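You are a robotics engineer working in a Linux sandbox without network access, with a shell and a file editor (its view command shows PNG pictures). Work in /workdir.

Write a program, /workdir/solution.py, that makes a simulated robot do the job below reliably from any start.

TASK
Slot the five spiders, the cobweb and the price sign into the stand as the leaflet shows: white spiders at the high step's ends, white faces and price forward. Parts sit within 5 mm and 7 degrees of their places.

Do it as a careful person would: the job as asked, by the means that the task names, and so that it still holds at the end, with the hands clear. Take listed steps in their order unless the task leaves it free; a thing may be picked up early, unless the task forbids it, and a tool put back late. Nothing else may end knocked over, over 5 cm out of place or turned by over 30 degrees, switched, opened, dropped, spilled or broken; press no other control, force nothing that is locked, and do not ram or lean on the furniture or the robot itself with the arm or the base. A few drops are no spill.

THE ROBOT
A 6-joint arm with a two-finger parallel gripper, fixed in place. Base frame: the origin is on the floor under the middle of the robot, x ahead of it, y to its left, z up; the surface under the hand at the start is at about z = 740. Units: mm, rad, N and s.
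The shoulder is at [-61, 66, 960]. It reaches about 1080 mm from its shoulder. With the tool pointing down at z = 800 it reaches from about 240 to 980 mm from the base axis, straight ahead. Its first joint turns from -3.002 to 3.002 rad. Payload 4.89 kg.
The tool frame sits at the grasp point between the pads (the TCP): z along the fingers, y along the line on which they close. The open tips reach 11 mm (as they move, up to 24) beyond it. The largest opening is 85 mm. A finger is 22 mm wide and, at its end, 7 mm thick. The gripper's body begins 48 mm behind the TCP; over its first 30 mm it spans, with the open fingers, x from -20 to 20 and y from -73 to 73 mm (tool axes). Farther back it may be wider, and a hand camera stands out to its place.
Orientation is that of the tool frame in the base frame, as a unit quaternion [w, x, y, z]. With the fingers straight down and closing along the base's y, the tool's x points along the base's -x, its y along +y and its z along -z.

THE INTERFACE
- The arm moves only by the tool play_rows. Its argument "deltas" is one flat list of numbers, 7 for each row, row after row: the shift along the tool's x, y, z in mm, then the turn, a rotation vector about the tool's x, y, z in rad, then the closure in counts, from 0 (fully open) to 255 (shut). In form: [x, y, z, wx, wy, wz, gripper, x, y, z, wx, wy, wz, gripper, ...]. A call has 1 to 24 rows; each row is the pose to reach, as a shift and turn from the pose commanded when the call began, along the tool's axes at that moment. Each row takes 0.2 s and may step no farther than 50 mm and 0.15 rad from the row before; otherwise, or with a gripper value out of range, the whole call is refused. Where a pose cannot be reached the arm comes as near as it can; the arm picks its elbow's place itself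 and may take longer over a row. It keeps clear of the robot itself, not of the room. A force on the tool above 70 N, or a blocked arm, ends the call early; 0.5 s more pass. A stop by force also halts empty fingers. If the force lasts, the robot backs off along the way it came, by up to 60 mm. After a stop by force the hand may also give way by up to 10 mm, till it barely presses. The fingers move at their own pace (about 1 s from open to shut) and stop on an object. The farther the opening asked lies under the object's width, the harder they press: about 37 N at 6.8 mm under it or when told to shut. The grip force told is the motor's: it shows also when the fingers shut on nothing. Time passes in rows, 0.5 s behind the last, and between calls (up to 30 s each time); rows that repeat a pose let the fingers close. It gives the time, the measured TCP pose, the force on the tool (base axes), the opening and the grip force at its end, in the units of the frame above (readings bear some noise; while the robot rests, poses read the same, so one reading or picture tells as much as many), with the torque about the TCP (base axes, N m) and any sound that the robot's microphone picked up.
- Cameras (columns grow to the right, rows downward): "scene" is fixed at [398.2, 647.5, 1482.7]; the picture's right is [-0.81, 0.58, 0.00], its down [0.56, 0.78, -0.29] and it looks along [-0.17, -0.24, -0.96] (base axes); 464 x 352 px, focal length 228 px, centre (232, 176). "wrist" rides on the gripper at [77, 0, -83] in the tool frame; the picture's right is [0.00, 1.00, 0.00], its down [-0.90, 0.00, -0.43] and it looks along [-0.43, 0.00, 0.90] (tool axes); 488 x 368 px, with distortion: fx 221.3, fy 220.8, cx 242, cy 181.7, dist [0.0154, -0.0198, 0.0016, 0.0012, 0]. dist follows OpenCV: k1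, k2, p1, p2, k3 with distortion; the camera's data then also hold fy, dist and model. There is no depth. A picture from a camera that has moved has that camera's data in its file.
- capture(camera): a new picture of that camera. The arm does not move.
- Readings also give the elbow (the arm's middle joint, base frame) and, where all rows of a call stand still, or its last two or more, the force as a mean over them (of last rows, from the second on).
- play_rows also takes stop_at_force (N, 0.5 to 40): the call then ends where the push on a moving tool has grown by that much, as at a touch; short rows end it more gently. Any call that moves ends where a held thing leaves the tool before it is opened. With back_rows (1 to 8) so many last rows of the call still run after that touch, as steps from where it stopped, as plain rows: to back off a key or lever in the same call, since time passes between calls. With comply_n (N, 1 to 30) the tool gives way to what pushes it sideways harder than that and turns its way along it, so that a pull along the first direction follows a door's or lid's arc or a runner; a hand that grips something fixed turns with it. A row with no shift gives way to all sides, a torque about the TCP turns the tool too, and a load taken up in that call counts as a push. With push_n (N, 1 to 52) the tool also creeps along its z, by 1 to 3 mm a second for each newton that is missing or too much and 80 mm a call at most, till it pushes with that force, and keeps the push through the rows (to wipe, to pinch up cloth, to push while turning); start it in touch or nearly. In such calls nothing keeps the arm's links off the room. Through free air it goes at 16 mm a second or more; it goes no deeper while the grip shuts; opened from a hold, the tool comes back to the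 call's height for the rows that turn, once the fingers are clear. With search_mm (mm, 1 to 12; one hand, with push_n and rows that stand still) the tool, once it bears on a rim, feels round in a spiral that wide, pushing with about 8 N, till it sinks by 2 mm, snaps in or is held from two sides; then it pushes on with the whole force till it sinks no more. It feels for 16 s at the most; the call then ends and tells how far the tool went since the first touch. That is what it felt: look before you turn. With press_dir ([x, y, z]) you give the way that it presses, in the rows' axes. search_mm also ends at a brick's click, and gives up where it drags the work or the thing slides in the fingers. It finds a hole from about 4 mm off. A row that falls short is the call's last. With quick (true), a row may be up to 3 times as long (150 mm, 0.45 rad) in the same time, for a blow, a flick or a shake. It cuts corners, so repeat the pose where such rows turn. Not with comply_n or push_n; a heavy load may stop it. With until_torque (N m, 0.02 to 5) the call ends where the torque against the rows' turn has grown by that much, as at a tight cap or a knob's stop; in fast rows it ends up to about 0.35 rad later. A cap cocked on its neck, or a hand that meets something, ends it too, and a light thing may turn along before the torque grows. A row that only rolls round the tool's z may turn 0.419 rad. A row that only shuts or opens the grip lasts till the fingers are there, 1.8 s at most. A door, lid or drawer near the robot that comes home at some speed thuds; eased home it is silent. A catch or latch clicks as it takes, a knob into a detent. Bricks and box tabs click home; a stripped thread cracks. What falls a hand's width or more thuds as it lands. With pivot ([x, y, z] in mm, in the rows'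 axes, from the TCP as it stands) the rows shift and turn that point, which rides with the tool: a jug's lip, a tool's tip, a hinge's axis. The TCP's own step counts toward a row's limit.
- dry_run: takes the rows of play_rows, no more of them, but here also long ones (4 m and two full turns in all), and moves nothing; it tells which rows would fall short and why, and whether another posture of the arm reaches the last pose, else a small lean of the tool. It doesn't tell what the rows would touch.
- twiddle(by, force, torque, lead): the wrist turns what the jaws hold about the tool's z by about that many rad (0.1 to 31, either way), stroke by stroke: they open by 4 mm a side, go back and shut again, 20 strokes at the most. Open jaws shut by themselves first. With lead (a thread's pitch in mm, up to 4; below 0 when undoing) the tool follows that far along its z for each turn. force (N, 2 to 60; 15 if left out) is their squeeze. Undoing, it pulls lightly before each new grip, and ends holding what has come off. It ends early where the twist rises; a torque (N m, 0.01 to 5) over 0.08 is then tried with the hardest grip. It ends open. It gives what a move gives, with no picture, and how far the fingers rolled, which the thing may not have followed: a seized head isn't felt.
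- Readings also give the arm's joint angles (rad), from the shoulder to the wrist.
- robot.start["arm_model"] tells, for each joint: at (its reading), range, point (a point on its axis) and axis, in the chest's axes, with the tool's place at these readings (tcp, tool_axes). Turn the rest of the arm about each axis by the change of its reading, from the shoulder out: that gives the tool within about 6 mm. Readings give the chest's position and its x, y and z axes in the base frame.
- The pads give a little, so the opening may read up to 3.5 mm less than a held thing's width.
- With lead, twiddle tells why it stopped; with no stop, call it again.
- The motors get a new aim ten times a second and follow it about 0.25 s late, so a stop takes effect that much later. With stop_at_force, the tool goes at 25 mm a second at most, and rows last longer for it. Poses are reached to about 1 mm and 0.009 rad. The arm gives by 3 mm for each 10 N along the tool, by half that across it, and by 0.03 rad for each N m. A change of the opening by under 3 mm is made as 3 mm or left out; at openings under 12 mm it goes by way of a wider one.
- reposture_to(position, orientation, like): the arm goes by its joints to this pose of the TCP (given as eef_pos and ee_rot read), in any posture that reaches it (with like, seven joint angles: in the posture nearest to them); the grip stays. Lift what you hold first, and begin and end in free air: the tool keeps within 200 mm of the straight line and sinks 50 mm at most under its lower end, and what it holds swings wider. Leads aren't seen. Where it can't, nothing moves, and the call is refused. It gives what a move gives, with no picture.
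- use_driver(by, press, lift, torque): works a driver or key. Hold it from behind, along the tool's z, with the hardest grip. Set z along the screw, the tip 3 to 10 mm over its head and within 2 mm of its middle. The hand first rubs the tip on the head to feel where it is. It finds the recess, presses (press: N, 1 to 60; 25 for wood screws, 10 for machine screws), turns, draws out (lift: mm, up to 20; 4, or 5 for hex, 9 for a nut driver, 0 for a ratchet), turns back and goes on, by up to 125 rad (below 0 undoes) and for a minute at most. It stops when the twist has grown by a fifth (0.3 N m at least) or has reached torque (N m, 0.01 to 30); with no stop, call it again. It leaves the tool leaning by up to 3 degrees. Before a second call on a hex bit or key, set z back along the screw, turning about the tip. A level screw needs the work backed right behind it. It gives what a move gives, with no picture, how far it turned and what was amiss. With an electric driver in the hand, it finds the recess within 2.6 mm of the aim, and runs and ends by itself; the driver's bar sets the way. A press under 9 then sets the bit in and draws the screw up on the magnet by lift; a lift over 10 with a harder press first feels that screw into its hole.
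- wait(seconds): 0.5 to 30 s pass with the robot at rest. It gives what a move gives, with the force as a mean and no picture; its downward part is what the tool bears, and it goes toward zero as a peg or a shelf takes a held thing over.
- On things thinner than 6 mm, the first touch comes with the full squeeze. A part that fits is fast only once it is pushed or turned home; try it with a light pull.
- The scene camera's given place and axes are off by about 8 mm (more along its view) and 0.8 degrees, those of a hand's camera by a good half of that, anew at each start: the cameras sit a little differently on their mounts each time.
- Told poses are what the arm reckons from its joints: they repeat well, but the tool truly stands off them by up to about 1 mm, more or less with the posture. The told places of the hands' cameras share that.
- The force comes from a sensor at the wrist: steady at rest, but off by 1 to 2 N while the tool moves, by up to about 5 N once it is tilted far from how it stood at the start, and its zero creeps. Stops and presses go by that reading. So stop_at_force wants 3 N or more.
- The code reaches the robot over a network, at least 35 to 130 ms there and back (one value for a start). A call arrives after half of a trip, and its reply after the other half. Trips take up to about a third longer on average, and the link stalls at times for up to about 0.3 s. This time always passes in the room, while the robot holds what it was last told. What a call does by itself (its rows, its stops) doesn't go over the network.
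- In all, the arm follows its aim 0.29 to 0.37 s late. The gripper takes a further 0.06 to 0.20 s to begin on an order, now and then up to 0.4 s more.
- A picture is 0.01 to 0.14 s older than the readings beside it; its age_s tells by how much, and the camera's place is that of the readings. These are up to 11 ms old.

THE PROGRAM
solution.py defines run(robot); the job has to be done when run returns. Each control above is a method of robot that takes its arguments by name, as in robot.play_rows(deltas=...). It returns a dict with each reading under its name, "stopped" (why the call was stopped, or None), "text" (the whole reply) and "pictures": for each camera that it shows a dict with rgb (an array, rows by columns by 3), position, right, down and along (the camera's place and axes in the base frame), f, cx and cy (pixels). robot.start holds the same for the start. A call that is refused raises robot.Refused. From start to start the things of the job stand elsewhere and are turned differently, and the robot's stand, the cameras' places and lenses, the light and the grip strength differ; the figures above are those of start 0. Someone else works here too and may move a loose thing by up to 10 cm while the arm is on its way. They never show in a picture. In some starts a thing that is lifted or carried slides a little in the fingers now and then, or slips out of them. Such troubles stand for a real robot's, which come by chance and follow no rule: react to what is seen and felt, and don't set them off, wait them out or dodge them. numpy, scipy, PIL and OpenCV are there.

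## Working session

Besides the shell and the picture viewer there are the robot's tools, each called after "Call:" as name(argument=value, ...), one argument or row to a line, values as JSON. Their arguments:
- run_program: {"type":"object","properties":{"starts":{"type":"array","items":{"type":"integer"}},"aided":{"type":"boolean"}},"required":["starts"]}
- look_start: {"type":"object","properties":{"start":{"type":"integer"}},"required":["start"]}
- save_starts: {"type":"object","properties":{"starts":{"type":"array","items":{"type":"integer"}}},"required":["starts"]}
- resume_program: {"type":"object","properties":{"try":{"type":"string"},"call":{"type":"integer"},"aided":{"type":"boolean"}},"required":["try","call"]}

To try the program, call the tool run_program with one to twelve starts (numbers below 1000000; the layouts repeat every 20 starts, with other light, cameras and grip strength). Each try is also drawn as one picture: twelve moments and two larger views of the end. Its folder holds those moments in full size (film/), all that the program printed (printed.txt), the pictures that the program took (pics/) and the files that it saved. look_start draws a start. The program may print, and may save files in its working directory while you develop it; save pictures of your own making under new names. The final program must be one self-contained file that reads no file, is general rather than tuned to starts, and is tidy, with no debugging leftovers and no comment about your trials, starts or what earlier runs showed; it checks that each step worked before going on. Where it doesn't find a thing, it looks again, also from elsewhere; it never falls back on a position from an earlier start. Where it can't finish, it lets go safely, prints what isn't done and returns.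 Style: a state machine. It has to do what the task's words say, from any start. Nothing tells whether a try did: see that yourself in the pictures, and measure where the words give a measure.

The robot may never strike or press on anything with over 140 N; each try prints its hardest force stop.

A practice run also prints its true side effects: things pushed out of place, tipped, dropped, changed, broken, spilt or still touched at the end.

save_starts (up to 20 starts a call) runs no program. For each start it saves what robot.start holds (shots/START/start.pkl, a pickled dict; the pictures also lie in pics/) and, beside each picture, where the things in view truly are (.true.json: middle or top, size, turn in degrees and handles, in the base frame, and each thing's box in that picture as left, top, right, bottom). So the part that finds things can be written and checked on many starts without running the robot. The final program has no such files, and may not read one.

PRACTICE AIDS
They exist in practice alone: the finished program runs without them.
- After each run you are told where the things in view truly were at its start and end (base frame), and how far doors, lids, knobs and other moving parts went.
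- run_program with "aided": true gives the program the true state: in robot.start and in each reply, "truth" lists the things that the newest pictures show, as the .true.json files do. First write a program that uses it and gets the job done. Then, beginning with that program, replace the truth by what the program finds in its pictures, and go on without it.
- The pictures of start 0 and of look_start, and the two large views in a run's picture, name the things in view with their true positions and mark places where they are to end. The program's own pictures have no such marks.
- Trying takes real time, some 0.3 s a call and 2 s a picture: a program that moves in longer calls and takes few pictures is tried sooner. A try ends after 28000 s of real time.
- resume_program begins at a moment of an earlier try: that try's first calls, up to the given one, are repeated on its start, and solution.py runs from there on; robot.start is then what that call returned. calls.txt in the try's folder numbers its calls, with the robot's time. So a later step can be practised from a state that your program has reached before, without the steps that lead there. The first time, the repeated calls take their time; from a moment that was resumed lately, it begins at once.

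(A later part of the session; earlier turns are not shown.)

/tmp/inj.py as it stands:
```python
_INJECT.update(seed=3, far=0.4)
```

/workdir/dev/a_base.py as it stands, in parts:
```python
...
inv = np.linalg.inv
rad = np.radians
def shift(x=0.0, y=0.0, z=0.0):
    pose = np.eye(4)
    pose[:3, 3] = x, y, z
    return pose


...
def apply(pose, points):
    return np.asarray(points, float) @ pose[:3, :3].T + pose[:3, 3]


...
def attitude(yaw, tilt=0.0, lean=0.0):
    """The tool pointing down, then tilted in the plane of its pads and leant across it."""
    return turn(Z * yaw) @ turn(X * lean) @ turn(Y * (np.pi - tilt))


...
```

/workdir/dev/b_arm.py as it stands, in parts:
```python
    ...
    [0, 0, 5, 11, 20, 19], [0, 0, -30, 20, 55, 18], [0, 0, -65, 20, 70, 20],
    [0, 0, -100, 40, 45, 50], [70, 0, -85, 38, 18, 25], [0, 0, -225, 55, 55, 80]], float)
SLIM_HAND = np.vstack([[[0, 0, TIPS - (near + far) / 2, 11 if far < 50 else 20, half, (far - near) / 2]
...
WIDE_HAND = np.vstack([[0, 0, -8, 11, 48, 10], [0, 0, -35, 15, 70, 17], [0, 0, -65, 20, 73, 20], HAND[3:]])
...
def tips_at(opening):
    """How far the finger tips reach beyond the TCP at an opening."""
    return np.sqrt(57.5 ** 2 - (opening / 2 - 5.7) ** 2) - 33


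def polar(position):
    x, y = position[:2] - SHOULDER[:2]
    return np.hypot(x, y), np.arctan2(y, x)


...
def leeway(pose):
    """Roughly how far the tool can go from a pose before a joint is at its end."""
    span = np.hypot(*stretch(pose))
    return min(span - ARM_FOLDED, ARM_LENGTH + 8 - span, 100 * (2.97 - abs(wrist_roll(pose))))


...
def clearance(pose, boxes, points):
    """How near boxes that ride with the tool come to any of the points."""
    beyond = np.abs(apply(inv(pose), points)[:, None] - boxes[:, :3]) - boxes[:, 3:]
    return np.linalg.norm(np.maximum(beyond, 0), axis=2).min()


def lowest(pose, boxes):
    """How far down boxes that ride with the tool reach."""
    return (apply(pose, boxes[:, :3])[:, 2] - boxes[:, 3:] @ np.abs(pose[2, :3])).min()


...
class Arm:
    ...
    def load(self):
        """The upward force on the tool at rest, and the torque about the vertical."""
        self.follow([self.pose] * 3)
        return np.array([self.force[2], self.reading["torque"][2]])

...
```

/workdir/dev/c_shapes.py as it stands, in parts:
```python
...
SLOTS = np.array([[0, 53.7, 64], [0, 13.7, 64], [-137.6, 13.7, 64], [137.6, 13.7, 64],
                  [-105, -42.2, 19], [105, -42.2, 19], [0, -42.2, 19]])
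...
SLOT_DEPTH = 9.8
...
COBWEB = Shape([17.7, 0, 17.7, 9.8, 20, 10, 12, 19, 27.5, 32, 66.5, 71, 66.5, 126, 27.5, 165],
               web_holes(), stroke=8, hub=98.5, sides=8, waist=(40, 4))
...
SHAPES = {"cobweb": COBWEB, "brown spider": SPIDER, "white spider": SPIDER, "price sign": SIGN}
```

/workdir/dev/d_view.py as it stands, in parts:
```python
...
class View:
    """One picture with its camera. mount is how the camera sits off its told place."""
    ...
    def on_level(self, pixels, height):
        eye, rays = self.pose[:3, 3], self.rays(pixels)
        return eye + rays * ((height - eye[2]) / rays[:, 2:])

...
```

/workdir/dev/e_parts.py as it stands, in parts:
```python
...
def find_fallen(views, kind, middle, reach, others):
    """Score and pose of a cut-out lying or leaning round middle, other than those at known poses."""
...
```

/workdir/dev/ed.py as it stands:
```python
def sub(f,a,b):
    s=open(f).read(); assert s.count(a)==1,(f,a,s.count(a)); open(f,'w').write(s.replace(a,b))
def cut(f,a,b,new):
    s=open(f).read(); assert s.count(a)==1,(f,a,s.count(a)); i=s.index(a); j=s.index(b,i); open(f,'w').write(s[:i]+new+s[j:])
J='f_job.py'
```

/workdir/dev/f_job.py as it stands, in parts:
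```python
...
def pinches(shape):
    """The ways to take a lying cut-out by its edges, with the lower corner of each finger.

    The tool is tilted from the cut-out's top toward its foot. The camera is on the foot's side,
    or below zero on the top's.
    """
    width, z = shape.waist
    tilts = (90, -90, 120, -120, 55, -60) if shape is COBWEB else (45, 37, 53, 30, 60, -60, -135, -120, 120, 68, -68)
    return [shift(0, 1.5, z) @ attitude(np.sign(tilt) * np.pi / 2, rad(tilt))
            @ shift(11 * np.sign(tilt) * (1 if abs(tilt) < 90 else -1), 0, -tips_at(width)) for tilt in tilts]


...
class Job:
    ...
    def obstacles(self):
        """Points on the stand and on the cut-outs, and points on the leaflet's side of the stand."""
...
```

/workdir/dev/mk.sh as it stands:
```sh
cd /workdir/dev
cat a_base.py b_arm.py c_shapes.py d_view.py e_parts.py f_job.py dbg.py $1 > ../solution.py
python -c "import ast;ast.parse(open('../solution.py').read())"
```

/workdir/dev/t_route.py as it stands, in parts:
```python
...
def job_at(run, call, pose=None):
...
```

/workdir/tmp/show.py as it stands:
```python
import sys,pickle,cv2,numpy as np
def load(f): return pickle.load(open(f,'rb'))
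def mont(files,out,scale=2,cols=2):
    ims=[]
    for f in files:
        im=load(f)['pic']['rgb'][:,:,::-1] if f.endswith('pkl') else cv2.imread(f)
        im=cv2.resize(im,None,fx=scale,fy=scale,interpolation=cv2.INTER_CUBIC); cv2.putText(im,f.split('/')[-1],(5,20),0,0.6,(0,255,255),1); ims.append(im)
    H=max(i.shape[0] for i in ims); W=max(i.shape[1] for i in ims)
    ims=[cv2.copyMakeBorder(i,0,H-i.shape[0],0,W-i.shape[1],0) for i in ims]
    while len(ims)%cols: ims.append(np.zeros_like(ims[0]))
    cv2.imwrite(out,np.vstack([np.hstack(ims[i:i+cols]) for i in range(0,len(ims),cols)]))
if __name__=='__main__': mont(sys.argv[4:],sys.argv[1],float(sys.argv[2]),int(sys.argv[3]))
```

View /tmp/a.png

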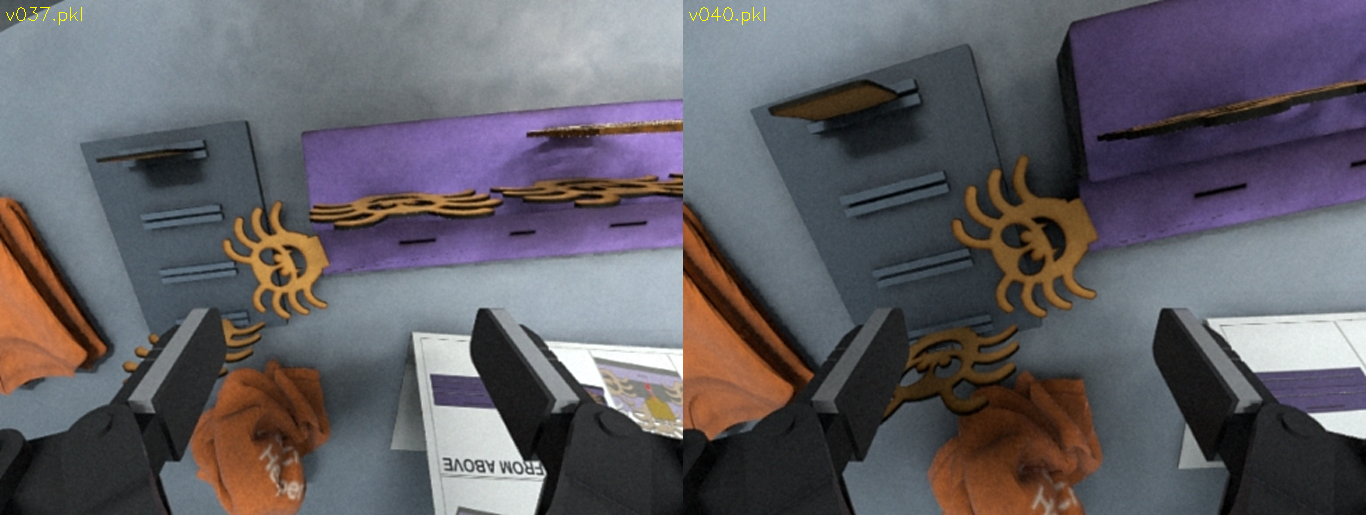

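```bash
cd /workdir/dev && cat > t_room.py <<'E'
exec(open('t_route.py').read().split("if __name__")[0])
import re
def cases():
    for d in sorted(glob.glob('../runs/03[4-9]_*')+glob.glob('../runs/04*')):
        if not os.path.exists(d+'/log.txt'): continue
        call=None
        for l in open(d+'/log.txt'):
            if l.startswith('> pinch'): call=int(l.split()[-1])
            if 'cannot get at' in l: yield d[8:],call; break
import os
if __name__=='__main__':
  for run,call in cases():
    j=job_at(run,call); known,beyond=j.obstacles(); sh=j.part.shape
    print(run,call,j.part.kind,'hub',apply(j.fallen,Z*sh.hub).round(),'in stand',apply(inv(j.stand),apply(j.fallen,Z*sh.hub)).round(),'tilt',np.degrees(np.arccos([-j.fallen[2,1],j.fallen[2,2]])).round(), 'r %.0f'%polar(j.fallen[:3,3])[0])
    width,z=sh.waist
    for tilt in (45,60,75,90,105,120,-60,-75,-90,-105,-120):
        g=shift(0, 1.5, z) @ attitude(np.sign(tilt) * np.pi / 2, rad(tilt)) @ shift(11 * np.sign(tilt) * (1 if abs(tilt) < 90 else -1), 0, -tips_at(width))
        t=j.fallen@g; H=WIDE_HAND
        print('  ',tilt,'low %.0f'%(lowest(t,H[H[:,2]<-15])-j.table-6),'bey %.0f'%clearance(t,H,beyond),'lee %.0f'%leeway(t),[round(min(clearance(shift(z=h)@t,H[i:i+1],known) for h in (0,20,50,90))) for i in range(len(H))])
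E
python t_room.py | cut -c1-150
```

```text
034_start39 908 price sign hub [380. 438. 823.] in stand [27. 15. 83.] tilt [ 5. 95.] r 510
   45 low 95 bey 0 lee 145 [0, 0, 0, 0, 0, 53]
   60 low 102 bey 63 lee 210 [0, 0, 0, 0, 1, 32]
   75 low 108 bey 128 lee 268 [0, 0, 0, 0, 23, 23]
   90 low 109 bey 143 lee 264 [0, 0, 0, 0, 17, 24]
   105 low 110 bey 162 lee 241 [0, 0, 0, 0, 30, 31]
   120 low 106 bey 173 lee 172 [0, 0, 0, 5, 40, 47]
   -60 low 85 bey 63 lee 5 [0, 0, 0, 0, 16, 32]
   -75 low 108 bey 94 lee 11 [0, 0, 0, 0, 5, 23]
   -90 low 109 bey 96 lee 16 [0, 0, 0, 0, 5, 24]
   -105 low 110 bey 126 lee 21 [0, 0, 0, 0, 0, 31]
   -120 low 106 bey 158 lee 24 [0, 0, 0, 5, 0, 47]Traceback (most recent call last):
  File "/workdir/dev/t_room.py", line 14, in <module>
    print(run,call,j.part.kind,'hub',apply(j.fallen,Z*sh.hub).round(),'in stand',apply(inv(j.stand),apply(j.fallen,Z*sh.hub)).round(),'tilt',np.degrees(np.arccos([-j.fallen[2,1],j.fallen[2,2]])).round(), 'r %.0f'%polar(j.fallen[:3,3])[0])
                                     ~~~~~^^^^^^^^^^^^^^^^^^^
  File "<string>", line 41, in apply
TypeError: 'NoneType' object is not subscriptable
```

```bash
cd /workdir/dev && sed -i "s/startswith('> pinch')/startswith('> size_up')/; s/glob.glob('..\/runs\/03\[4-9\]_\*')/glob.glob('..\/runs\/03[7-9]_*')/; s/(45,60,75,90,105,120,-60,-75,-90,-105,-120)/(45,70,90,110,-60,-90,-110)/" t_room.py && python t_room.py | cut -c1-150
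```

```text
037_start41 1002 price sign hub [491. 227. 787.] in stand [-138.  -18.   47.] tilt [60. 44.] r 498
   45 low 36 bey 3 lee 77 [0, 0, 5, 10, 36, 71]
   70 low 21 bey 0 lee 67 [0, 0, 6, 10, 53, 105]
   90 low 3 bey 0 lee 58 [0, 0, 13, 18, 48, 113]
   110 low -31 bey 0 lee 45 [0, 0, 16, 24, 25, 109]
   -60 low 27 bey 0 lee 208 [0, 0, 4, 9, 5, 95]
   -90 low 23 bey 0 lee 170 [0, 0, 13, 18, 30, 113]
   -110 low 11 bey 0 lee 122 [0, 0, 16, 24, 41, 109]
037_start47 107 cobweb hub [ 56. 803. 752.] in stand [367. 285.  13.] tilt [ 9. 99.] r 833
   45 low 39 bey 184 lee 94 [0, 0, 0, 25, 50, 90]
   70 low 54 bey 124 lee 96 [0, 0, 4, 6, 35, 82]
   90 low 56 bey 102 lee 93 [0, 0, 5, 4, 32, 86]
   110 low 59 bey 73 lee 74 [0, 0, 0, 4, 44, 83]
   -60 low 23 bey 180 lee 132 [0, 3, 0, 14, 54, 83]
   -90 low 56 bey 158 lee 108 [0, 0, 5, 4, 56, 86]
   -110 low 59 bey 111 lee 74 [0, 0, 0, 4, 44, 83]
037_start51 1326 price sign hub [819.  13. 761.] in stand [ 505. -217.   20.] tilt [ 83. 148.] r 757
   45 low -211 bey 385 lee 20 [292, 280, 288, 309, 325, 355]
   70 low -108 bey 373 lee 12 [286, 269, 272, 289, 297, 322]
   90 low -50 bey 365 lee 50 [293, 273, 270, 284, 285, 298]
   110 low -27 bey 335 lee 64 [287, 263, 257, 272, 275, 269]
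   -60 low -152 bey 379 lee 105 [288, 273, 279, 297, 351, 337]
   -90 low -88 bey 376 lee 230 [293, 273, 270, 284, 346, 298]
   -110 low -54 bey 364 lee 216 [287, 263, 257, 272, 332, 269]
037_start53 76 cobweb hub [ 18. 937. 766.] in stand [-511.  131.   26.] tilt [ 2. 88.] r 937
   45 low 41 bey 77 lee -29 [120, 93, 90, 117, 155, 138]
   70 low 51 bey 37 lee -24 [125, 101, 97, 119, 169, 141]
   90 low 54 bey 0 lee -25 [122, 101, 98, 121, 172, 149]
   110 low 50 bey 0 lee -33 [125, 108, 110, 130, 185, 164]
   -60 low 42 bey 75 lee -25 [123, 97, 93, 118, 145, 140]
   -90 low 54 bey 0 lee -25 [122, 101, 98, 121, 148, 149]
   -110 low 50 bey 0 lee -33 [125, 108, 110, 130, 156, 164]
038_start60 321 brown spider hub [516. 299. 758.] in stand [-247.  -56.   17.] tilt [ 4. 94.] r 533
   45 low 30 bey 165 lee 240 [17, 0, 0, 0, 31, 0]
   70 low 40 bey 153 lee 212 [26, 13, 6, 0, 30, 43]
   90 low 43 bey 151 lee 198 [20, 14, 9, 2, 26, 55]
   110 low 43 bey 146 lee 184 [27, 28, 23, 8, 1, 10]
   -60 low 19 bey 158 lee 57 [26, 6, 0, 0, 5, 16]
   -90 low 43 bey 151 lee 82 [20, 14, 9, 2, 11, 55]
   -110 low 43 bey 146 lee 96 [27, 28, 23, 8, 25, 10]
```

```bash
cd /workdir/runs && python - <<'E'
import glob,re,collections
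C=collections.defaultdict(list); n=0; tr=0
for d in sorted(glob.glob('03[2458]_*')):
    try: ls=open(d+'/log.txt').read().split('\n')
    except: continue
    n+=1; ev=[]; last=None
    for l in ls:
        if l.startswith('> '): prev,last=last,l.split()
        if l.startswith('DROP') and ' carry ' in l: ev.append('%s:DROP'%last[2]); C[last[2]].append('D')
        m=re.match(r'  feel early (\S+)',l)
        if m and prev[1]=='carry' and float(m[1])>1.5: ev.append('%s:%.0f'%(last[2],float(m[1]))); C[last[2]].append(round(float(m[1])))
    if ev: tr+=1; print(d,ev)
print(n,tr); print(sorted(C.items()))
E
```

```text
032_start22 ['6:4']
032_start24 ['1:DROP', '1:2', '3:7', '5:4', '6:2', '6:2']
032_start25 ['4:5', '5:6']
032_start27 ['1:3', '4:8', '5:7']
032_start28 ['0:56']
032_start29 ['4:8', '4:25']
032_start31 ['2:3', '5:13', '6:7']
034_start28 ['2:7', '3:13']
034_start30 ['1:73']
034_start35 ['6:5']
034_start38 ['0:3', '2:DROP', '4:DROP', '6:4']
035_start24 ['3:12', '5:46']
035_start28 ['1:DROP', '1:20', '2:12', '4:6', '6:4']
035_start34 ['1:7', '3:DROP']
035_start35 ['5:5']
035_start38 ['2:DROP', '3:9', '5:7']
038_start60 ['0:5', '1:7', '4:DROP']
038_start67 ['0:4', '1:DROP', '1:14', '4:3']
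038_start76 ['1:30', '4:DROP', '4:DROP', '5:4']
038_start77 ['0:3', '1:DROP']
48 20
[('0', [56, 3, 5, 4, 3]), ('1', ['D', 2, 3, 73, 'D', 20, 7, 7, 'D', 14, 30, 'D']), ('2', [3, 7, 'D', 12, 'D']), ('3', [7, 13, 12, 'D', 9]), ('4', [5, 8, 8, 25, 'D', 6, 'D', 3, 'D', 'D']), ('5', [4, 6, 7, 13, 46, 5, 7, 4]), ('6', [4, 2, 2, 7, 5, 4, 4])]
```

```bash
cd /workdir/dev && python - <<'E'
from ed import *
sub('b_arm.py','[0, 0, -100, 40, 45, 50]','[0, 0, -114, 40, 45, 36]')
sub(J,'''    tilts = (90, -90, 120, -120, 55, -60) if shape is COBWEB else (45, 37, 53, 30, 60, -60, -135, -120, 120, 68, -68)
''','''    tilts = (45, 37, 53, 30) * (shape is not COBWEB) + (60, -60, 72, -72, 90, -90, 105, -105, 120, -120, -135)
''')
E
echo "_INJECT.update(seed=4, far=0.4, slots=(1,2,3,4,5,6))" > /tmp/inj.py && sh mk.sh "e_drop.py /tmp/inj.py"; grep -n 'def back_off' -A6 e_drop.py
```

```text
19:def back_off(self):
20-    if self.fallen is not None and not self.arm.holding:
21-        trace('SKIP'); self.__dict__.setdefault('skipped', []).append(self.slot); self.fallen = None; self.setbacks = 0
22-        return self.choose
23-    return _back(self)
24-Job.back_off = back_off
25-Job.todo = lambda self: [(k, s) for k, s in LEAFLET if s not in self.placed and s not in self.__dict__.get('skipped', []) and s <= _INJECT.get('last', 6)]
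```

Call:
run_program(
  starts=[80,82,84,86,88,89,90,95],
  aided=true,
)

```text
start 80: the program ran to its end; ended at 1778 s after 992 calls; force stops 0; side effects: none; picture: runs/039_start80/film.png
truly, at the start (base frame, mm): stepped display stand middle [332.0, 474.0, 772.0], turned 124.0 degrees; brown display spider middle [18.0, 661.0, 803.0], turned -40.0 degrees; brown display spider middle [517.0, 192.0, 803.0], turned -54.0 degrees; brown display spider middle [614.0, 262.0, 803.0], turned -54.0 degrees; white display spider middle [56.0, 707.0, 803.0], turned -40.0 degrees; white display spider middle [565.0, 227.0, 803.0], turned -54.0 degrees; cobweb cutout middle [93.0, 751.0, 836.0], turned -40.0 degrees; price sign middle [468.0, 157.0, 782.0], turned -54.0 degrees; spider and cobweb board middle [37.0, 684.0, 751.0], turned -40.0 degrees
truly, at the end (base frame, mm): stepped display stand middle [332.0, 474.0, 772.0], turned 124.0 degrees; brown display spider middle [506.0, 493.0, 741.0], turned -94.0 degrees; white display spider middle [397.0, 352.0, 844.0], turned 124.0 degrees; price sign middle [521.0, 475.0, 744.0], turned 64.0 degrees; spider leaflet middle [548.0, 720.0, 873.0], turned -59.0 degrees; orange t-shirt middle [749.0, 380.0, 772.0], its own corners (two of the hem, then the upper outer ends) [[696.0, 321.0, 741.0], [741.0, 378.0, 741.0], [853.0, 345.0, 741.0], [656.0, 396.0, 741.0]], the middle of its top edge [824.0, 423.0, 745.0], 21% lying open; spider and price board middle [542.0, 210.0, 751.0], turned -54.0 degrees
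carry: it slipped out of the fingers
carry: injected
carry: injected
carry: injected
lay_down: it slipped out of the fingers
pinch: stopped in row 18: the arm was blocked (forearm on something outside); the commanded pose is now the measured one
carry: injected
pinch: it slipped out of the fingers
carry: injected
pinch: stopped in row 11: the arm was blocked (forearm on something outside); the commanded pose is now the measured one
All seven cut-outs are in their slots.

start 82: the program ran to its end; ended at 2914 s after 1557 calls; force stops 0; side effects: none; picture: runs/039_start82/film.png
truly, at the start (base frame, mm): stepped display stand middle [395.0, 618.0, 772.0], turned -34.0 degrees; brown display spider middle [116.0, 786.0, 803.0], turned -42.0 degrees; brown display spider middle [605.0, 314.0, 803.0], turned -45.0 degrees; brown display spider middle [690.0, 399.0, 803.0], turned -45.0 degrees; white display spider middle [156.0, 831.0, 803.0], turned -42.0 degrees; white display spider middle [647.0, 357.0, 803.0], turned -45.0 degrees; cobweb cutout middle [194.0, 874.0, 836.0], turned -42.0 degrees; price sign middle [563.0, 272.0, 782.0], turned -45.0 degrees; spider and price board middle [626.0, 336.0, 751.0], turned -45.0 degrees
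truly, at the end (base frame, mm): stepped display stand middle [395.0, 618.0, 772.0], turned -34.0 degrees; brown display spider middle [403.0, 630.0, 844.0], turned 146.0 degrees; brown display spider middle [458.0, 524.0, 799.0], turned 146.0 degrees; brown display spider middle [718.0, 416.0, 756.0], turned -50.0 degrees; white display spider middle [289.0, 707.0, 844.0], turned -34.0 degrees; white display spider middle [517.0, 552.0, 844.0], turned -34.0 degrees; cobweb cutout middle [90.0, 885.0, 751.0], turned -40.0 degrees; price sign middle [372.0, 583.0, 778.0], turned -34.0 degrees; spider and cobweb board middle [160.0, 800.0, 751.0], turned -37.0 degrees; spider and price board middle [626.0, 335.0, 751.0], turned -45.0 degrees; spider leaflet middle [578.0, 843.0, 873.0], turned -31.0 degrees
carry: it slipped out of the fingers
search: the dropped cobweb was not found
pinch: it slipped out of the fingers
carry: injected
stand_up: it slipped out of the fingers
carry: injected
stand_up: it slipped out of the fingers
carry: injected
stand_up: it slipped out of the fingers
stand_up: it slipped out of the fingers
lay_down: it slipped out of the fingers
carry: injected
pinch: it slipped out of the fingers
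pinch: it slipped out of the fingers
lay_down: it slipped out of the fingers
pinch: it slipped out of the fingers
search: too many tries to find what was dropped
carry: injected
stand_up: it slipped out of the fingers
carry: injected
All seven cut-outs are in their slots.

start 84: the program ran to its end; ended at 1574 s after 1097 calls; force stops 0; side effects: none; picture: runs/039_start84/film.png
truly, at the start (base frame, mm): stepped display stand middle [395.0, 449.0, 772.0], turned -43.0 degrees; brown display spider middle [54.0, 630.0, 803.0], turned -46.0 degrees; brown display spider middle [532.0, 124.0, 803.0], turned -60.0 degrees; brown display spider middle [635.0, 185.0, 803.0], turned -60.0 degrees; white display spider middle [97.0, 671.0, 803.0], turned -46.0 degrees; white display spider middle [583.0, 154.0, 803.0], turned -60.0 degrees; cobweb cutout middle [139.0, 711.0, 836.0], turned -46.0 degrees; price sign middle [480.0, 93.0, 782.0], turned -60.0 degrees; spider and cobweb board middle [75.0, 650.0, 751.0], turned -46.0 degrees
truly, at the end (base frame, mm): stepped display stand middle [395.0, 449.0, 772.0], turned -43.0 degrees; brown display spider middle [54.0, 630.0, 803.0], turned -46.0 degrees; brown display spider middle [407.0, 457.0, 851.0], turned 137.0 degrees; white display spider middle [97.0, 671.0, 803.0], turned -46.0 degrees; cobweb cutout middle [429.0, 487.0, 877.0], turned -43.0 degrees; price sign middle [480.0, 94.0, 782.0], turned -60.0 degrees; spider leaflet middle [590.0, 656.0, 873.0], turned -35.0 degrees; orange t-shirt middle [784.0, 345.0, 772.0], its own corners (two of the hem, then the upper outer ends) [[731.0, 285.0, 741.0], [776.0, 343.0, 741.0], [888.0, 310.0, 741.0], [691.0, 360.0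, 741.0]], the middle of its top edge [859.0, 388.0, 745.0], 21% lying open
carry: injected
return_to_rest: too many tries to slot the cut-out in
return_to_rest: too many tries to slot the cut-out in
return_to_rest: too many tries to slot the cut-out in
search: the dropped brown spider was not found
Not done: no brown spider is in slot 2.
Not done: no white spider is in slot 3.
Not done: no white spider is in slot 4.
Not done: no brown spider is in slot 5.
Not done: no brown spider is in slot 6.
Not done: no price sign is in slot 7.

start 86: the program ran to its end; ended at 1450 s after 710 calls; force stops 0; side effects: none; picture: runs/039_start86/film.png
truly, at the start (base frame, mm): stepped display stand middle [510.0, 456.0, 772.0], turned -48.0 degrees; brown display spider middle [227.0, 631.0, 803.0], turned -32.0 degrees; brown display spider middle [663.0, 117.0, 803.0], turned -44.0 degrees; brown display spider middle [747.0, 203.0, 803.0], turned -44.0 degrees; white display spider middle [259.0, 681.0, 803.0], turned -32.0 degrees; white display spider middle [705.0, 160.0, 803.0], turned -44.0 degrees; cobweb cutout middle [290.0, 730.0, 836.0], turned -32.0 degrees; price sign middle [621.0, 74.0, 782.0], turned -44.0 degrees; spider and cobweb board middle [243.0, 656.0, 751.0], turned -32.0 degrees
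truly, at the end (base frame, mm): stepped display stand middle [510.0, 456.0, 772.0], turned -48.0 degrees; brown display spider middle [408.0, 506.0, 799.0], turned 132.0 degrees; brown display spider middle [548.0, 349.0, 799.0], turned -48.0 degrees; brown display spider middle [520.0, 465.0, 844.0], turned 132.0 degrees; white display spider middle [428.0, 568.0, 844.0], turned -48.0 degrees; white display spider middle [704.0, 162.0, 803.0], turned -45.0 degrees; cobweb cutout middle [550.0, 492.0, 877.0], turned -48.0 degrees; price sign middle [478.0, 428.0, 778.0], turned -49.0 degrees; spider and cobweb board middle [243.0, 655.0, 751.0], turned -33.0 degrees; spider and price board middle [685.0, 140.0, 751.0], turned -45.0 degrees; spider leaflet middle [745.0, 660.0, 873.0], turned -32.0 degrees
carry: injected
carry: injected
carry: injected
search: the dropped white spider was not found
carry: injected
carry: injected
carry: injected
stand_up: nothing was felt where the cut-out was to stand
All seven cut-outs are in their slots.

start 88: the program ran to its end; ended at 1286 s after 641 calls; force stops 0; side effects: none; picture: runs/039_start88/film.png
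truly, at the start (base frame, mm): stepped display stand middle [408.0, 556.0, 772.0], turned 78.0 degrees; brown display spider middle [172.0, 723.0, 803.0], turned -39.0 degrees; brown display spider middle [624.0, 228.0, 803.0], turned -54.0 degrees; brown display spider middle [722.0, 298.0, 803.0], turned -54.0 degrees; white display spider middle [210.0, 770.0, 803.0], turned -39.0 degrees; white display spider middle [673.0, 263.0, 803.0], turned -54.0 degrees; cobweb cutout middle [247.0, 814.0, 836.0], turned -39.0 degrees; price sign middle [575.0, 193.0, 782.0], turned -54.0 degrees; spider and price board middle [648.0, 246.0, 751.0], turned -54.0 degrees; folded orange t-shirt middle [859.0, 103.0, 771.0], turned -44.0 degrees; folded orange t-shirt middle [863.0, 113.0, 750.0], turned -46.0 degrees
truly, at the end (base frame, mm): stepped display stand middle [408.0, 556.0, 772.0], turned 78.0 degrees; brown display spider middle [394.0, 559.0, 844.0], turned 78.0 degrees; brown display spider middle [427.0, 445.0, 799.0], turned -102.0 degrees; brown display spider middle [470.0, 650.0, 799.0], turned 78.0 degrees; white display spider middle [365.0, 424.0, 844.0], turned 78.0 degrees; white display spider middle [422.0, 694.0, 844.0], turned 78.0 degrees; cobweb cutout middle [352.0, 568.0, 877.0], turned 78.0 degrees; price sign middle [725.0, 57.0, 761.0], turned -51.0 degrees; spider and price board middle [648.0, 245.0, 751.0], turned -54.0 degrees
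carry: injected
carry: injected
carry: injected
carry: injected
carry: injected
carry: injected
pinch: the hand cannot get at the fallen price sign
All seven cut-outs are in their slots.

start 89: the program ran to its end; ended at 2315 s after 1445 calls; force stops 0; side effects: sp brown1 on the floor; picture: runs/039_start89/film.png
truly, at the start (base frame, mm): stepped display stand middle [290.0, 418.0, 772.0], turned -6.0 degrees; brown display spider middle [6.0, 629.0, 803.0], turned -50.0 degrees; brown display spider middle [490.0, 163.0, 803.0], turned -47.0 degrees; brown display spider middle [577.0, 246.0, 803.0], turned -47.0 degrees; white display spider middle [52.0, 668.0, 803.0], turned -50.0 degrees; white display spider middle [533.0, 204.0, 803.0], turned -47.0 degrees; cobweb cutout middle [97.0, 705.0, 836.0], turned -50.0 degrees; price sign middle [446.0, 122.0, 782.0], turned -47.0 degrees; spider and cobweb board middle [29.0, 649.0, 751.0], turned -50.0 degrees
truly, at the end (base frame, mm): stepped display stand middle [290.0, 418.0, 772.0], turned -6.0 degrees; brown display spider middle [6.0, 629.0, 803.0], turned -50.0 degrees; brown display spider middle [577.0, 245.0, 803.0], turned -47.0 degrees; white display spider middle [482.0, 158.0, 763.0], turned 133.0 degrees; white display spider middle [154.0, 448.0, 844.0], turned -7.0 degrees; cobweb cutout middle [295.0, 469.0, 877.0], turned -6.0 degrees; price sign middle [446.0, 122.0, 782.0], turned -47.0 degrees; spider and cobweb board middle [29.0, 648.0, 751.0], turned -50.0 degrees; dust cap middle [-18.0, 845.0, 760.0], turned -45.0 degrees; focus lens middle [28.0, 891.0, 763.0], turned -45.0 degrees; air nozzle middle [74.0, 937.0, 775.0], turned -45.0 degrees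; spacer ring middle [-67.0, 894.0, 764.0], turned -45.0 degrees; lens parts board middle [4.0, 916.0, 751.0], turned -45.0 degrees; seal ring middle [-21.0, 940.0, 763.0], turned -45.0 degrees; lens tube middle [25.0, 986.0, 775.0], turned -45.0 degrees
carry: injected
search: the dropped brown spider was not found
carry: injected
survey: too many tries to find the cut-outs
survey: too many tries to find the cut-outs
survey: too many tries to find the cut-outs
survey: too many tries to find the cut-outs
Not done: no white spider is in slot 4.
Not done: no brown spider is in slot 5.
Not done: no brown spider is in slot 6.
Not done: no price sign is in slot 7.

start 90: the program ran to its end; ended at 1670 s after 908 calls; force stops 0; side effects: none; picture: runs/039_start90/film.png
truly, at the start (base frame, mm): stepped display stand middle [476.0, 168.0, 772.0], turned -147.0 degrees; brown display spider middle [396.0, 519.0, 803.0], turned -94.0 degrees; brown display spider middle [456.0, -189.0, 803.0], turned -71.0 degrees; brown display spider middle [569.0, -150.0, 803.0], turned -71.0 degrees; white display spider middle [455.0, 515.0, 803.0], turned -94.0 degrees; white display spider middle [512.0, -169.0, 803.0], turned -71.0 degrees; cobweb cutout middle [513.0, 511.0, 836.0], turned -94.0 degrees; price sign middle [399.0, -208.0, 782.0], turned -71.0 degrees; spider leaflet middle [816.0, 175.0, 873.0], turned -95.0 degrees
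truly, at the end (base frame, mm): stepped display stand middle [476.0, 168.0, 772.0], turned -147.0 degrees; brown display spider middle [483.0, 156.0, 844.0], turned 33.0 degrees; brown display spider middle [365.0, 146.0, 799.0], turned 33.0 degrees; brown display spider middle [541.0, 261.0, 799.0], turned -147.0 degrees; white display spider middle [599.0, 232.0, 844.0], turned -147.0 degrees; white display spider middle [372.0, 86.0, 847.0], turned -147.0 degrees; cobweb cutout middle [505.0, 123.0, 877.0], turned -147.0 degrees; price sign middle [453.0, 203.0, 778.0], turned -147.0 degrees; spider and cobweb board middle [426.0, 519.0, 751.0], turned -93.0 degrees; spider leaflet middle [816.0, 175.0, 873.0], turned -95.0 degrees
carry: injected
pinch: it slipped out of the fingers
carry: injected
carry: injected
carry: injected
carry: injected
carry: injected
All seven cut-outs are in their slots.

start 95: the program ran to its end; ended at 2125 s after 1202 calls; force stops 0; side effects: none; picture: runs/039_start95/film.png
truly, at the start (base frame, mm): stepped display stand middle [385.0, 470.0, 772.0], turned 12.0 degrees; brown display spider middle [161.0, 645.0, 803.0], turned -46.0 degrees; brown display spider middle [635.0, 225.0, 803.0], turned -43.0 degrees; brown display spider middle [717.0, 313.0, 803.0], turned -43.0 degrees; white display spider middle [204.0, 687.0, 803.0], turned -46.0 degrees; white display spider middle [676.0, 269.0, 803.0], turned -43.0 degrees; cobweb cutout middle [245.0, 727.0, 836.0], turned -46.0 degrees; price sign middle [594.0, 182.0, 782.0], turned -43.0 degrees; spider and cobweb board middle [182.0, 666.0, 751.0], turned -46.0 degrees; dust cap middle [124.0, 845.0, 760.0], turned -45.0 degrees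; focus lens middle [170.0, 891.0, 763.0], turned -45.0 degrees; spacer ring middle [74.0, 894.0, 764.0], turned -45.0 degrees
truly, at the end (base frame, mm): stepped display stand middle [385.0, 470.0, 772.0], turned 12.0 degrees; brown display spider middle [497.0, 450.0, 799.0], turned 12.0 degrees; brown display spider middle [383.0, 484.0, 844.0], turned 12.0 degrees; brown display spider middle [291.0, 408.0, 799.0], turned 12.0 degrees; white display spider middle [248.0, 456.0, 844.0], turned 12.0 degrees; white display spider middle [517.0, 512.0, 844.0], turned 11.0 degrees; cobweb cutout middle [375.0, 520.0, 877.0], turned 12.0 degrees; price sign middle [394.0, 429.0, 778.0], turned 12.0 degrees; spider and price board middle [655.0, 247.0, 751.0], turned -43.0 degrees; spider and cobweb board middle [182.0, 665.0, 751.0], turned -46.0 degrees
carry: injected
carry: injected
carry: injected
carry: injected
pinch: it slipped out of the fingers
pinch: it slipped out of the fingers
pinch: it slipped out of the fingers
carry: injected
carry: injected
pinch: it slipped out of the fingers
All seven cut-outs are in their slots.
```

```bash
cd /workdir; f() { grep -v 'cand\|\[v\|holders' runs/039_start$1/log.txt | sed 's/array//g; s/  */ /g' | cut -c1-${2:-150}; }; echo == 84; f 84 | awk '/DROP/{f=1} f' | grep -v '^> \(size\|take\|search\|note\|grasp\|draw\)' | head -34; echo == 90; f 90 | grep -B14 'seated [23]' | grep 'in hand\|touched\|peck\|push\|seated\|feel early' | tail -22
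```

```text
== 84
DROP brown spider carry 188.2 moved [ 0.37 0.45 89.45]
 parts [('whi', ([582., 154.]), -60, 0.9), ('whi', ([ 97., 671.]), -46, 0.87), ('pri', ([480., 93.]), -60, 0.9), ('bro', ([531., 124.]), -60, 0.88), (
 FELL 0.91 (([616.1 , 174.9 , 803.44]), ([64.55, 25.45])) [([617.0, 175.0, 804.0], -60.0, 116)] from [634.13 184.6 790.39]
 close 0.94 [-0.04 0.14 0.18 0.34 0.05 -0.11] tilt [64.89 25.11] middle [616.14 174.93 803.67]
 by faces 19 [-0. -0. 0.]
 hold 2.9 18.5 [ 0. -0.33 0. 0.46 -0. -0.12] [ 0.6 -0.26 1.09]
 pull -0.5 0.04
> carry 1 t 270.7 call 137
 stand [ 0.16 0.27 0. 0. 0. -0.03] [1, 6, 5, 3]
> feel 1 t 284.1 call 143
 feel early -0.11 band -0.81 tips [-0.66 0. 61.11] T [-0.8 -0. 0.1] yaw -179.5 tilt 90 h 99.0
> regrip 1 t 292.5 call 147
 hold 2.9 19.5 [-0. 0.83 0. 0.06 0. -0.21] [-0.41 2.07 -0.5 ]
> feel_again 1 t 299.0 call 151
 feel early -0.1 band None tips [45.77 0. 32.41] T [0.1 1.4 0.1] yaw -179.6 tilt 90 h 99.0
> feel 1 t 305.0 call 156
 feel early 5.1 band None tips [45.77 0. 37.51] T [19.1 0.4 0.1] yaw -179.5 tilt 90 h 99.0
> regrip 1 t 307.1 call 159
 hold 2.9 19.2 [ 0. 0.08 0. 0.16 0. -0.17] [-0.3 1.22 -0.8 ]
> feel_again 1 t 311.9 call 163
 feel early -0.07 band None tips [44.78 0. 31.93] T [19.3 0.4 0.1] yaw 179.8 tilt 90 h 99.0
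> insert 1 t 314.5 call 166
 peck [-0. 0.] [ 0.6 -0.02 -0.08] [-0.1 -0.63 1. ]
 peck [-0.8 0.2] [-0.76 -0.45 0.22] [-0.1 -0.77 0.4 ]
 peck [-0.2 1. ] [-0.91 1.27 0.54] [-0.6 0.95 0.8 ]
 peck [1.2 0.6] [0.96 0.26 0.09] [-0.7 0.17 0.2 ]
 peck [ 0.8 -1.4] [ 0.16 -1.28 0.38] [ 0.04 -0.78 -0.1 ]
 peck [-1.4 0. ] [-1.6 -0.54 0.11] [-0.98 0.18 0.8 ]
 peck [0.8 1.6] [0.17 2.11 0.1 ] [-0.17 0.93 0.3 ]
 peck [ 2.2 -0.4] [ 2.26 -0.54 0.07] [ 0.54 -0.73 0.8 ]
> return_to_rest 1 t 349.5 call 200
> regrip 1 t 354.8 call 203
 hold 2.9 18.8 [ 0. 0.68 0. -0.26 -0. 0.12] [ 0.42 -0.16 -1.1 ]
> feel_again 1 t 361.0 call 207
== 90
 in hand True 0.67 [-1.32 0. 1.12 0. -0.22 -0. ] T [ 0.7 0.4 -0.6] yaw -0.1 tilt 90 h 99.0 67.3
 touched 0.6864648547154673
 peck [0. 0.] [-0.15 0.19 -2.17] [-0.37 0.72 -0.4 ]
 push [ -0.18 0.08 -10.12] [-0.23 0.75 3.4 ]
 seated 2 0.94 [-0.46 0. 0.39 -0.25 0.1 -0. ] True T [ 0.2 0.5 -0.3] yaw -0.1 tilt 90 h 99.0
 in hand True 0.69 [-1.56 -0. 0.57 0. 0.57 0. ] T [ 0.9 0.9 -1.4] yaw -0.2 tilt 90 h 99.0 67.0
 touched 0.6279355587962456
 peck [0. 0.] [ 0.13 -0.01 -3.86] [-0.64 0.3 0.6 ]
 push [ -0.04 0.15 -10.06] [0.63 0.42 6.1 ]
 seated 3 0.9 [-0.45 0. 1.74 0.04 0.47 -0. ] True T [ 1. 0.6 -0.3] yaw -0.1 tilt 90 h 99.0
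```

```bash
cd /workdir && f() { grep -v 'cand\|holders' runs/039_start$1/log.txt | sed 's/array//g; s/  */ /g' | cut -c1-${2:-170}; }; echo == 86; f 86 | grep -A9 'DROP white' | tail -10; echo == 89; f 89 | grep -A22 'DROP white' | grep -v '\[v' | head -18; f 89 | grep 'DROP brown'; echo == 82; f 82 | grep -A30 'DROP cobweb' | grep -v '\[v' | head -14
```

```text
== 86
DROP white spider carry 534.4 moved [-1.69 2.15 94.91]
> note_drop 3 t 534.4 call 280
 [v040]
 parts [('pri', ([622., 75.]), -46, 0.88), ('bro', ([662., 118.]), -44, 0.72), ('bro', ([226., 630.]), -32, 0.7)]
> search 3 t 540.9 call 284
 [v041]
 [v042]
 [v043]
 FELL 0.34 (([635.28, 111.38, 814.64]), ([48.27, 57.16])) [([718.0, 139.0, 809.0], -41.0, 97)] from [702.21 161.74 791.11]
 [v044]
== 89
DROP white spider carry 499.1 moved [ 16.33 -37.21 163.3 ]
> note_drop 2 t 499.1 call 188
 parts [('whi', ([533., 205.]), -47, 0.85), ('pri', ([446., 123.]), -47, 0.92), ('bro', ([ 6., 631.]), -51, 0.89), ('bro', ([577., 247.]), -47, 0.88)]
> search 2 t 506.0 call 192
 FELL 0.83 (([ 47.49, 614.61, 794.58]), ([56.8, 33.2])) [([49.0, 614.0, 795.0], -54.0, 123)] from [ 67.97 631.45 791.09]
> size_up 2 t 533.1 call 205
 close 0.95 [-0.34 -0.82 0.12 0.22 0.2 0.07] tilt [57.02 32.98] middle [ 48.22 614.92 795.22]
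> take_by_faces 2 t 570.5 call 218
> pinch 2 t 570.5 call 218
 rooms [ 2. 2. 2. 11. 2. 2. 2. 2. 2. 2. -26. 2. -51. 2. -68.]
 down False [ 0.29 0.66 0.16 0.04 -0.01 -0.11] [90. 30. 0.] [1. 0.1 1. ]
 pinched 66.8 31.5 [ 0.3 -0.1 0.1]
> stand_up 2 t 589.2 call 230
 in hand False 0.7 [-0.17 -0. 1.76 0. -0.9 0. ] T [-0.1 0.3 -0.9] yaw 179.9 tilt 80 h 98.0 66.8
DROP brown spider carry 196.5 moved [-89.19 83.64 146.1 ]
== 82
DROP cobweb carry 131.5 moved [-10.22 -32.15 154.1 ]
> note_drop 0 t 131.5 call 61
 parts [('whi', ([155., 831.]), -41, 0.9), ('whi', ([647., 357.]), -45, 0.88), ('bro', ([116., 786.]), -41, 0.92), ('bro', ([690., 399.]), -45, 0.9), ('pri', ([564., 271.
> search 0 t 138.3 call 65
 FELL 0.3 (([206.72, 899.13, 796.94]), ([37.79, 52.62])) [([171.0, 833.0, 826.0], -42.0, 119)] from [185.52 843.76 839.47]
 FELL 0.3 (([ 75.23, 791.4 , 840.99]), ([67.65, 22.38])) [([172.0, 834.0, 827.0], -42.0, 118)] from [185.52 843.76 839.47]
 FELL 0.35 (([ 50.63, 869.32, 804.18]), ([76.64, 91.89])) [([172.0, 834.0, 827.0], -42.0, 118)] from [185.52 843.76 839.47]
 no route []
 no route []
 FELL 0.38 (([314.87, 884.91, 800.1 ]), ([33.38, 56.65])) [([172.0, 834.0, 827.0], -42.0, 118)] from [185.52 843.76 839.47]
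 no route [([191.28, 947.1 , 980.16]), ([180.11, 916.28, 961.9 ])]
 no route [([ 150.07, 1048.68, 961.9 ])]
 no route []
 FELL 0.0 False [([172.0, 834.0, 827.0], -42.0, 118)] from [185.52 843.76 839.47]
```

```bash
cd /workdir/runs && grep -A8 'DROP cobweb' 039_start82/log.txt | grep '\[v' | tr '\n' ' '; python ../tmp/show.py /tmp/a.png 1.0 3 039_start86/v04[123].pkl 039_start82/v01[123].pkl; grep -A12 '> return_to_rest' 039_start84/log.txt | grep 'feel early' | cut -c1-110 | head -5; grep 'TROUBLE\|DROP\|FELL\|^> lay\|^> stand_up\|^> pinch' 039_start90/log.txt | sed 's/array//g; s/  */ /g' | cut -c1-120 | tail -14
```

```text
  [v013]   [v014]   [v015]   [v016]   feel early -0.2 band None tips [ 0.    0.   37.91] T [17.9  0.1  0.1] yaw 179.7 tilt 90 h 99.0
  feel early 0.17 band None tips [44.66  0.   32.41] T [17.3  0.4  0.2] yaw -179.6 tilt 90 h 99.0
  feel early 0.0 band None tips [-0.14  0.   38.71] T [18.4  0.6  0.1] yaw 179.7 tilt 90 h 99.0
  feel early 0.04 band None tips [45.58  0.   31.88] T [19.3  0.5  0.1] yaw -179.8 tilt 90 h 99.0
  feel early 0.1 band None tips [ 0.21  0.   38.21] T [17.3  0.   0.1] yaw 179.6 tilt 90 h 99.0
> pinch 3 t 1037.4 call 594
> stand_up 3 t 1057.5 call 610
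DROP brown spider carry 1135.2 moved [ -2.69 2.67 165.74]
 FELL 0.95 (([616.43, -85.47, 747.54]), ([ 7.37, 94.19])) [([617.0, -86.0, 749.0], -25.0, 7)] from [ 567.41 -146.36 790.
> pinch 4 t 1204.3 call 682
> stand_up 4 t 1231.3 call 697
DROP brown spider carry 1336.6 moved [-77.53 264.46 221.54]
 FELL 0.61 (([338.48, 61.32, 845.07]), ([69.26, 43.4 ])) [([348.0, 53.0, 864.0], -125.0, 104)] from [377.7 77.58 790.58]
> pinch 5 t 1415.3 call 782
> stand_up 5 t 1448.6 call 796
DROP price sign carry 1538.6 moved [ 20.37 246.31 231.6 ]
 FELL 0.96 (([508.88, -13.74, 740.29]), ([ 3.29, 89.18])) [([509.0, -14.0, 741.0], 137.0, 0)] from [420.94 37.93 773.58]
> pinch 6 t 1595.1 call 869
> stand_up 6 t 1622.4 call 882
```

View /tmp/a.png

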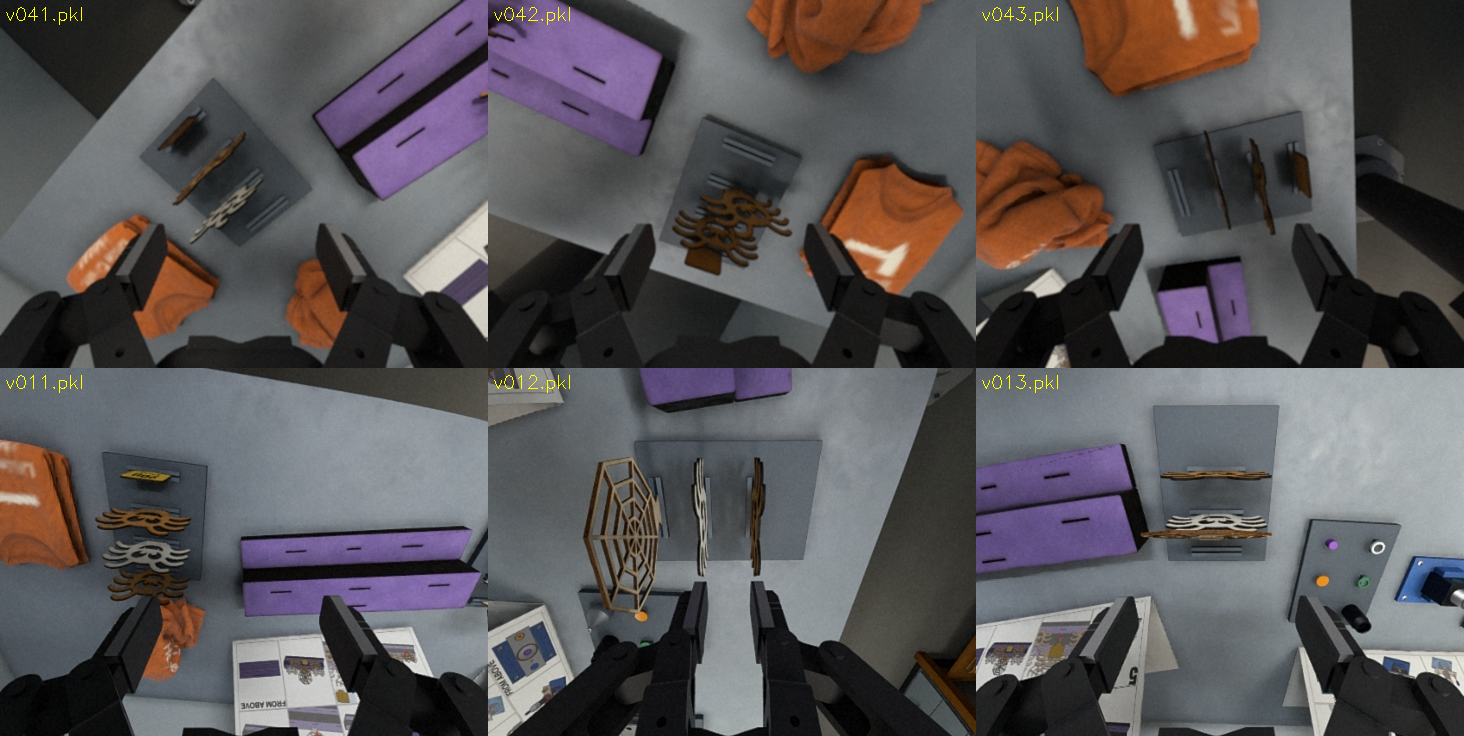

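```bash
cd /workdir/dev && nproc && cat > t_search.py <<'E'
import os; os.environ['OMP_NUM_THREADS']=os.environ['OPENBLAS_NUM_THREADS']='1'
exec(open('load.py').read())
import re,multiprocessing as mp
cv2.setNumThreads(1); trace=lambda *a:None
def cases():
    out=[]
    for d in sorted(glob.glob('../runs/03[7-9]_*')+glob.glob('../runs/04*')):
        if not os.path.exists(d+'/log.txt'): continue
        vs=[]; first=False; seen=set()
        for l in open(d+'/log.txt'):
            if l.startswith('>'): vs=[]; first=l.startswith('> search')
            if l.startswith('  [v'): vs.append(d+'/'+l.strip()[1:-1]+'.pkl')
            if l.startswith('  home'): vs=[]
            if l.startswith('  FELL') and first:
                first=False
                m=re.findall(r'\(\[([-\d.]+), ([-\d.]+), ([-\d.]+)\], [-\d.]+, (\d+)\)',l)
                if len(m)==1 and vs and m[0] not in seen:
                    seen.add(m[0]); out.append((vs,np.array(m[0][:3],float),int(m[0][3]),float(l.split()[1])))
    return out
def one(c):
    vs,t,tilt,old=c; D=[pickle.load(open(f,'rb')) for f in vs]; V=[View(d['pic'],d['mount']) for d in D]; d=D[0]; kind=d['kind']
    others=[p for k,p in d['loose']]+[d['stand']@shift(*SLOTS[s]-Z*SLOT_DEPTH) for s in d['placed']]
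    mid=V[0].on_level(V[0].centre,740.5)[0]
    t0=time.time(); s,p=find_fallen(V,kind,mid,160,others)
    e=np.linalg.norm(apply(p,Z*SHAPES[kind].height/2)-t) if p is not None else 999
    return '%s %s tilt %d off %.0f n%d old %.2f new %.2f err %.0f %.0fs'%(vs[0][8:],kind[:3],tilt,np.linalg.norm((mid-t)[:2]),len(V),old,s,e,time.time()-t0), s>0.6 and e<12
if __name__=='__main__':
    C=cases(); hard=[c for c in C if c[3]<0.8 or 60<c[2]<120]
    C=C if 'all' in sys.argv else hard
    with mp.Pool(os.cpu_count()) as P: R=P.map(one,C,1)
    for (s,ok),c in zip(R,C):
        if 'all' not in sys.argv or not ok: print('ok ' if ok else 'BAD',s)
    print(sum(r[1] for r in R),len(R))
E
time python t_search.py
```

```text
2
Still running in the background as job /tmp/bash_jobs.1000/4babf64f80eb (pid 10550).
```

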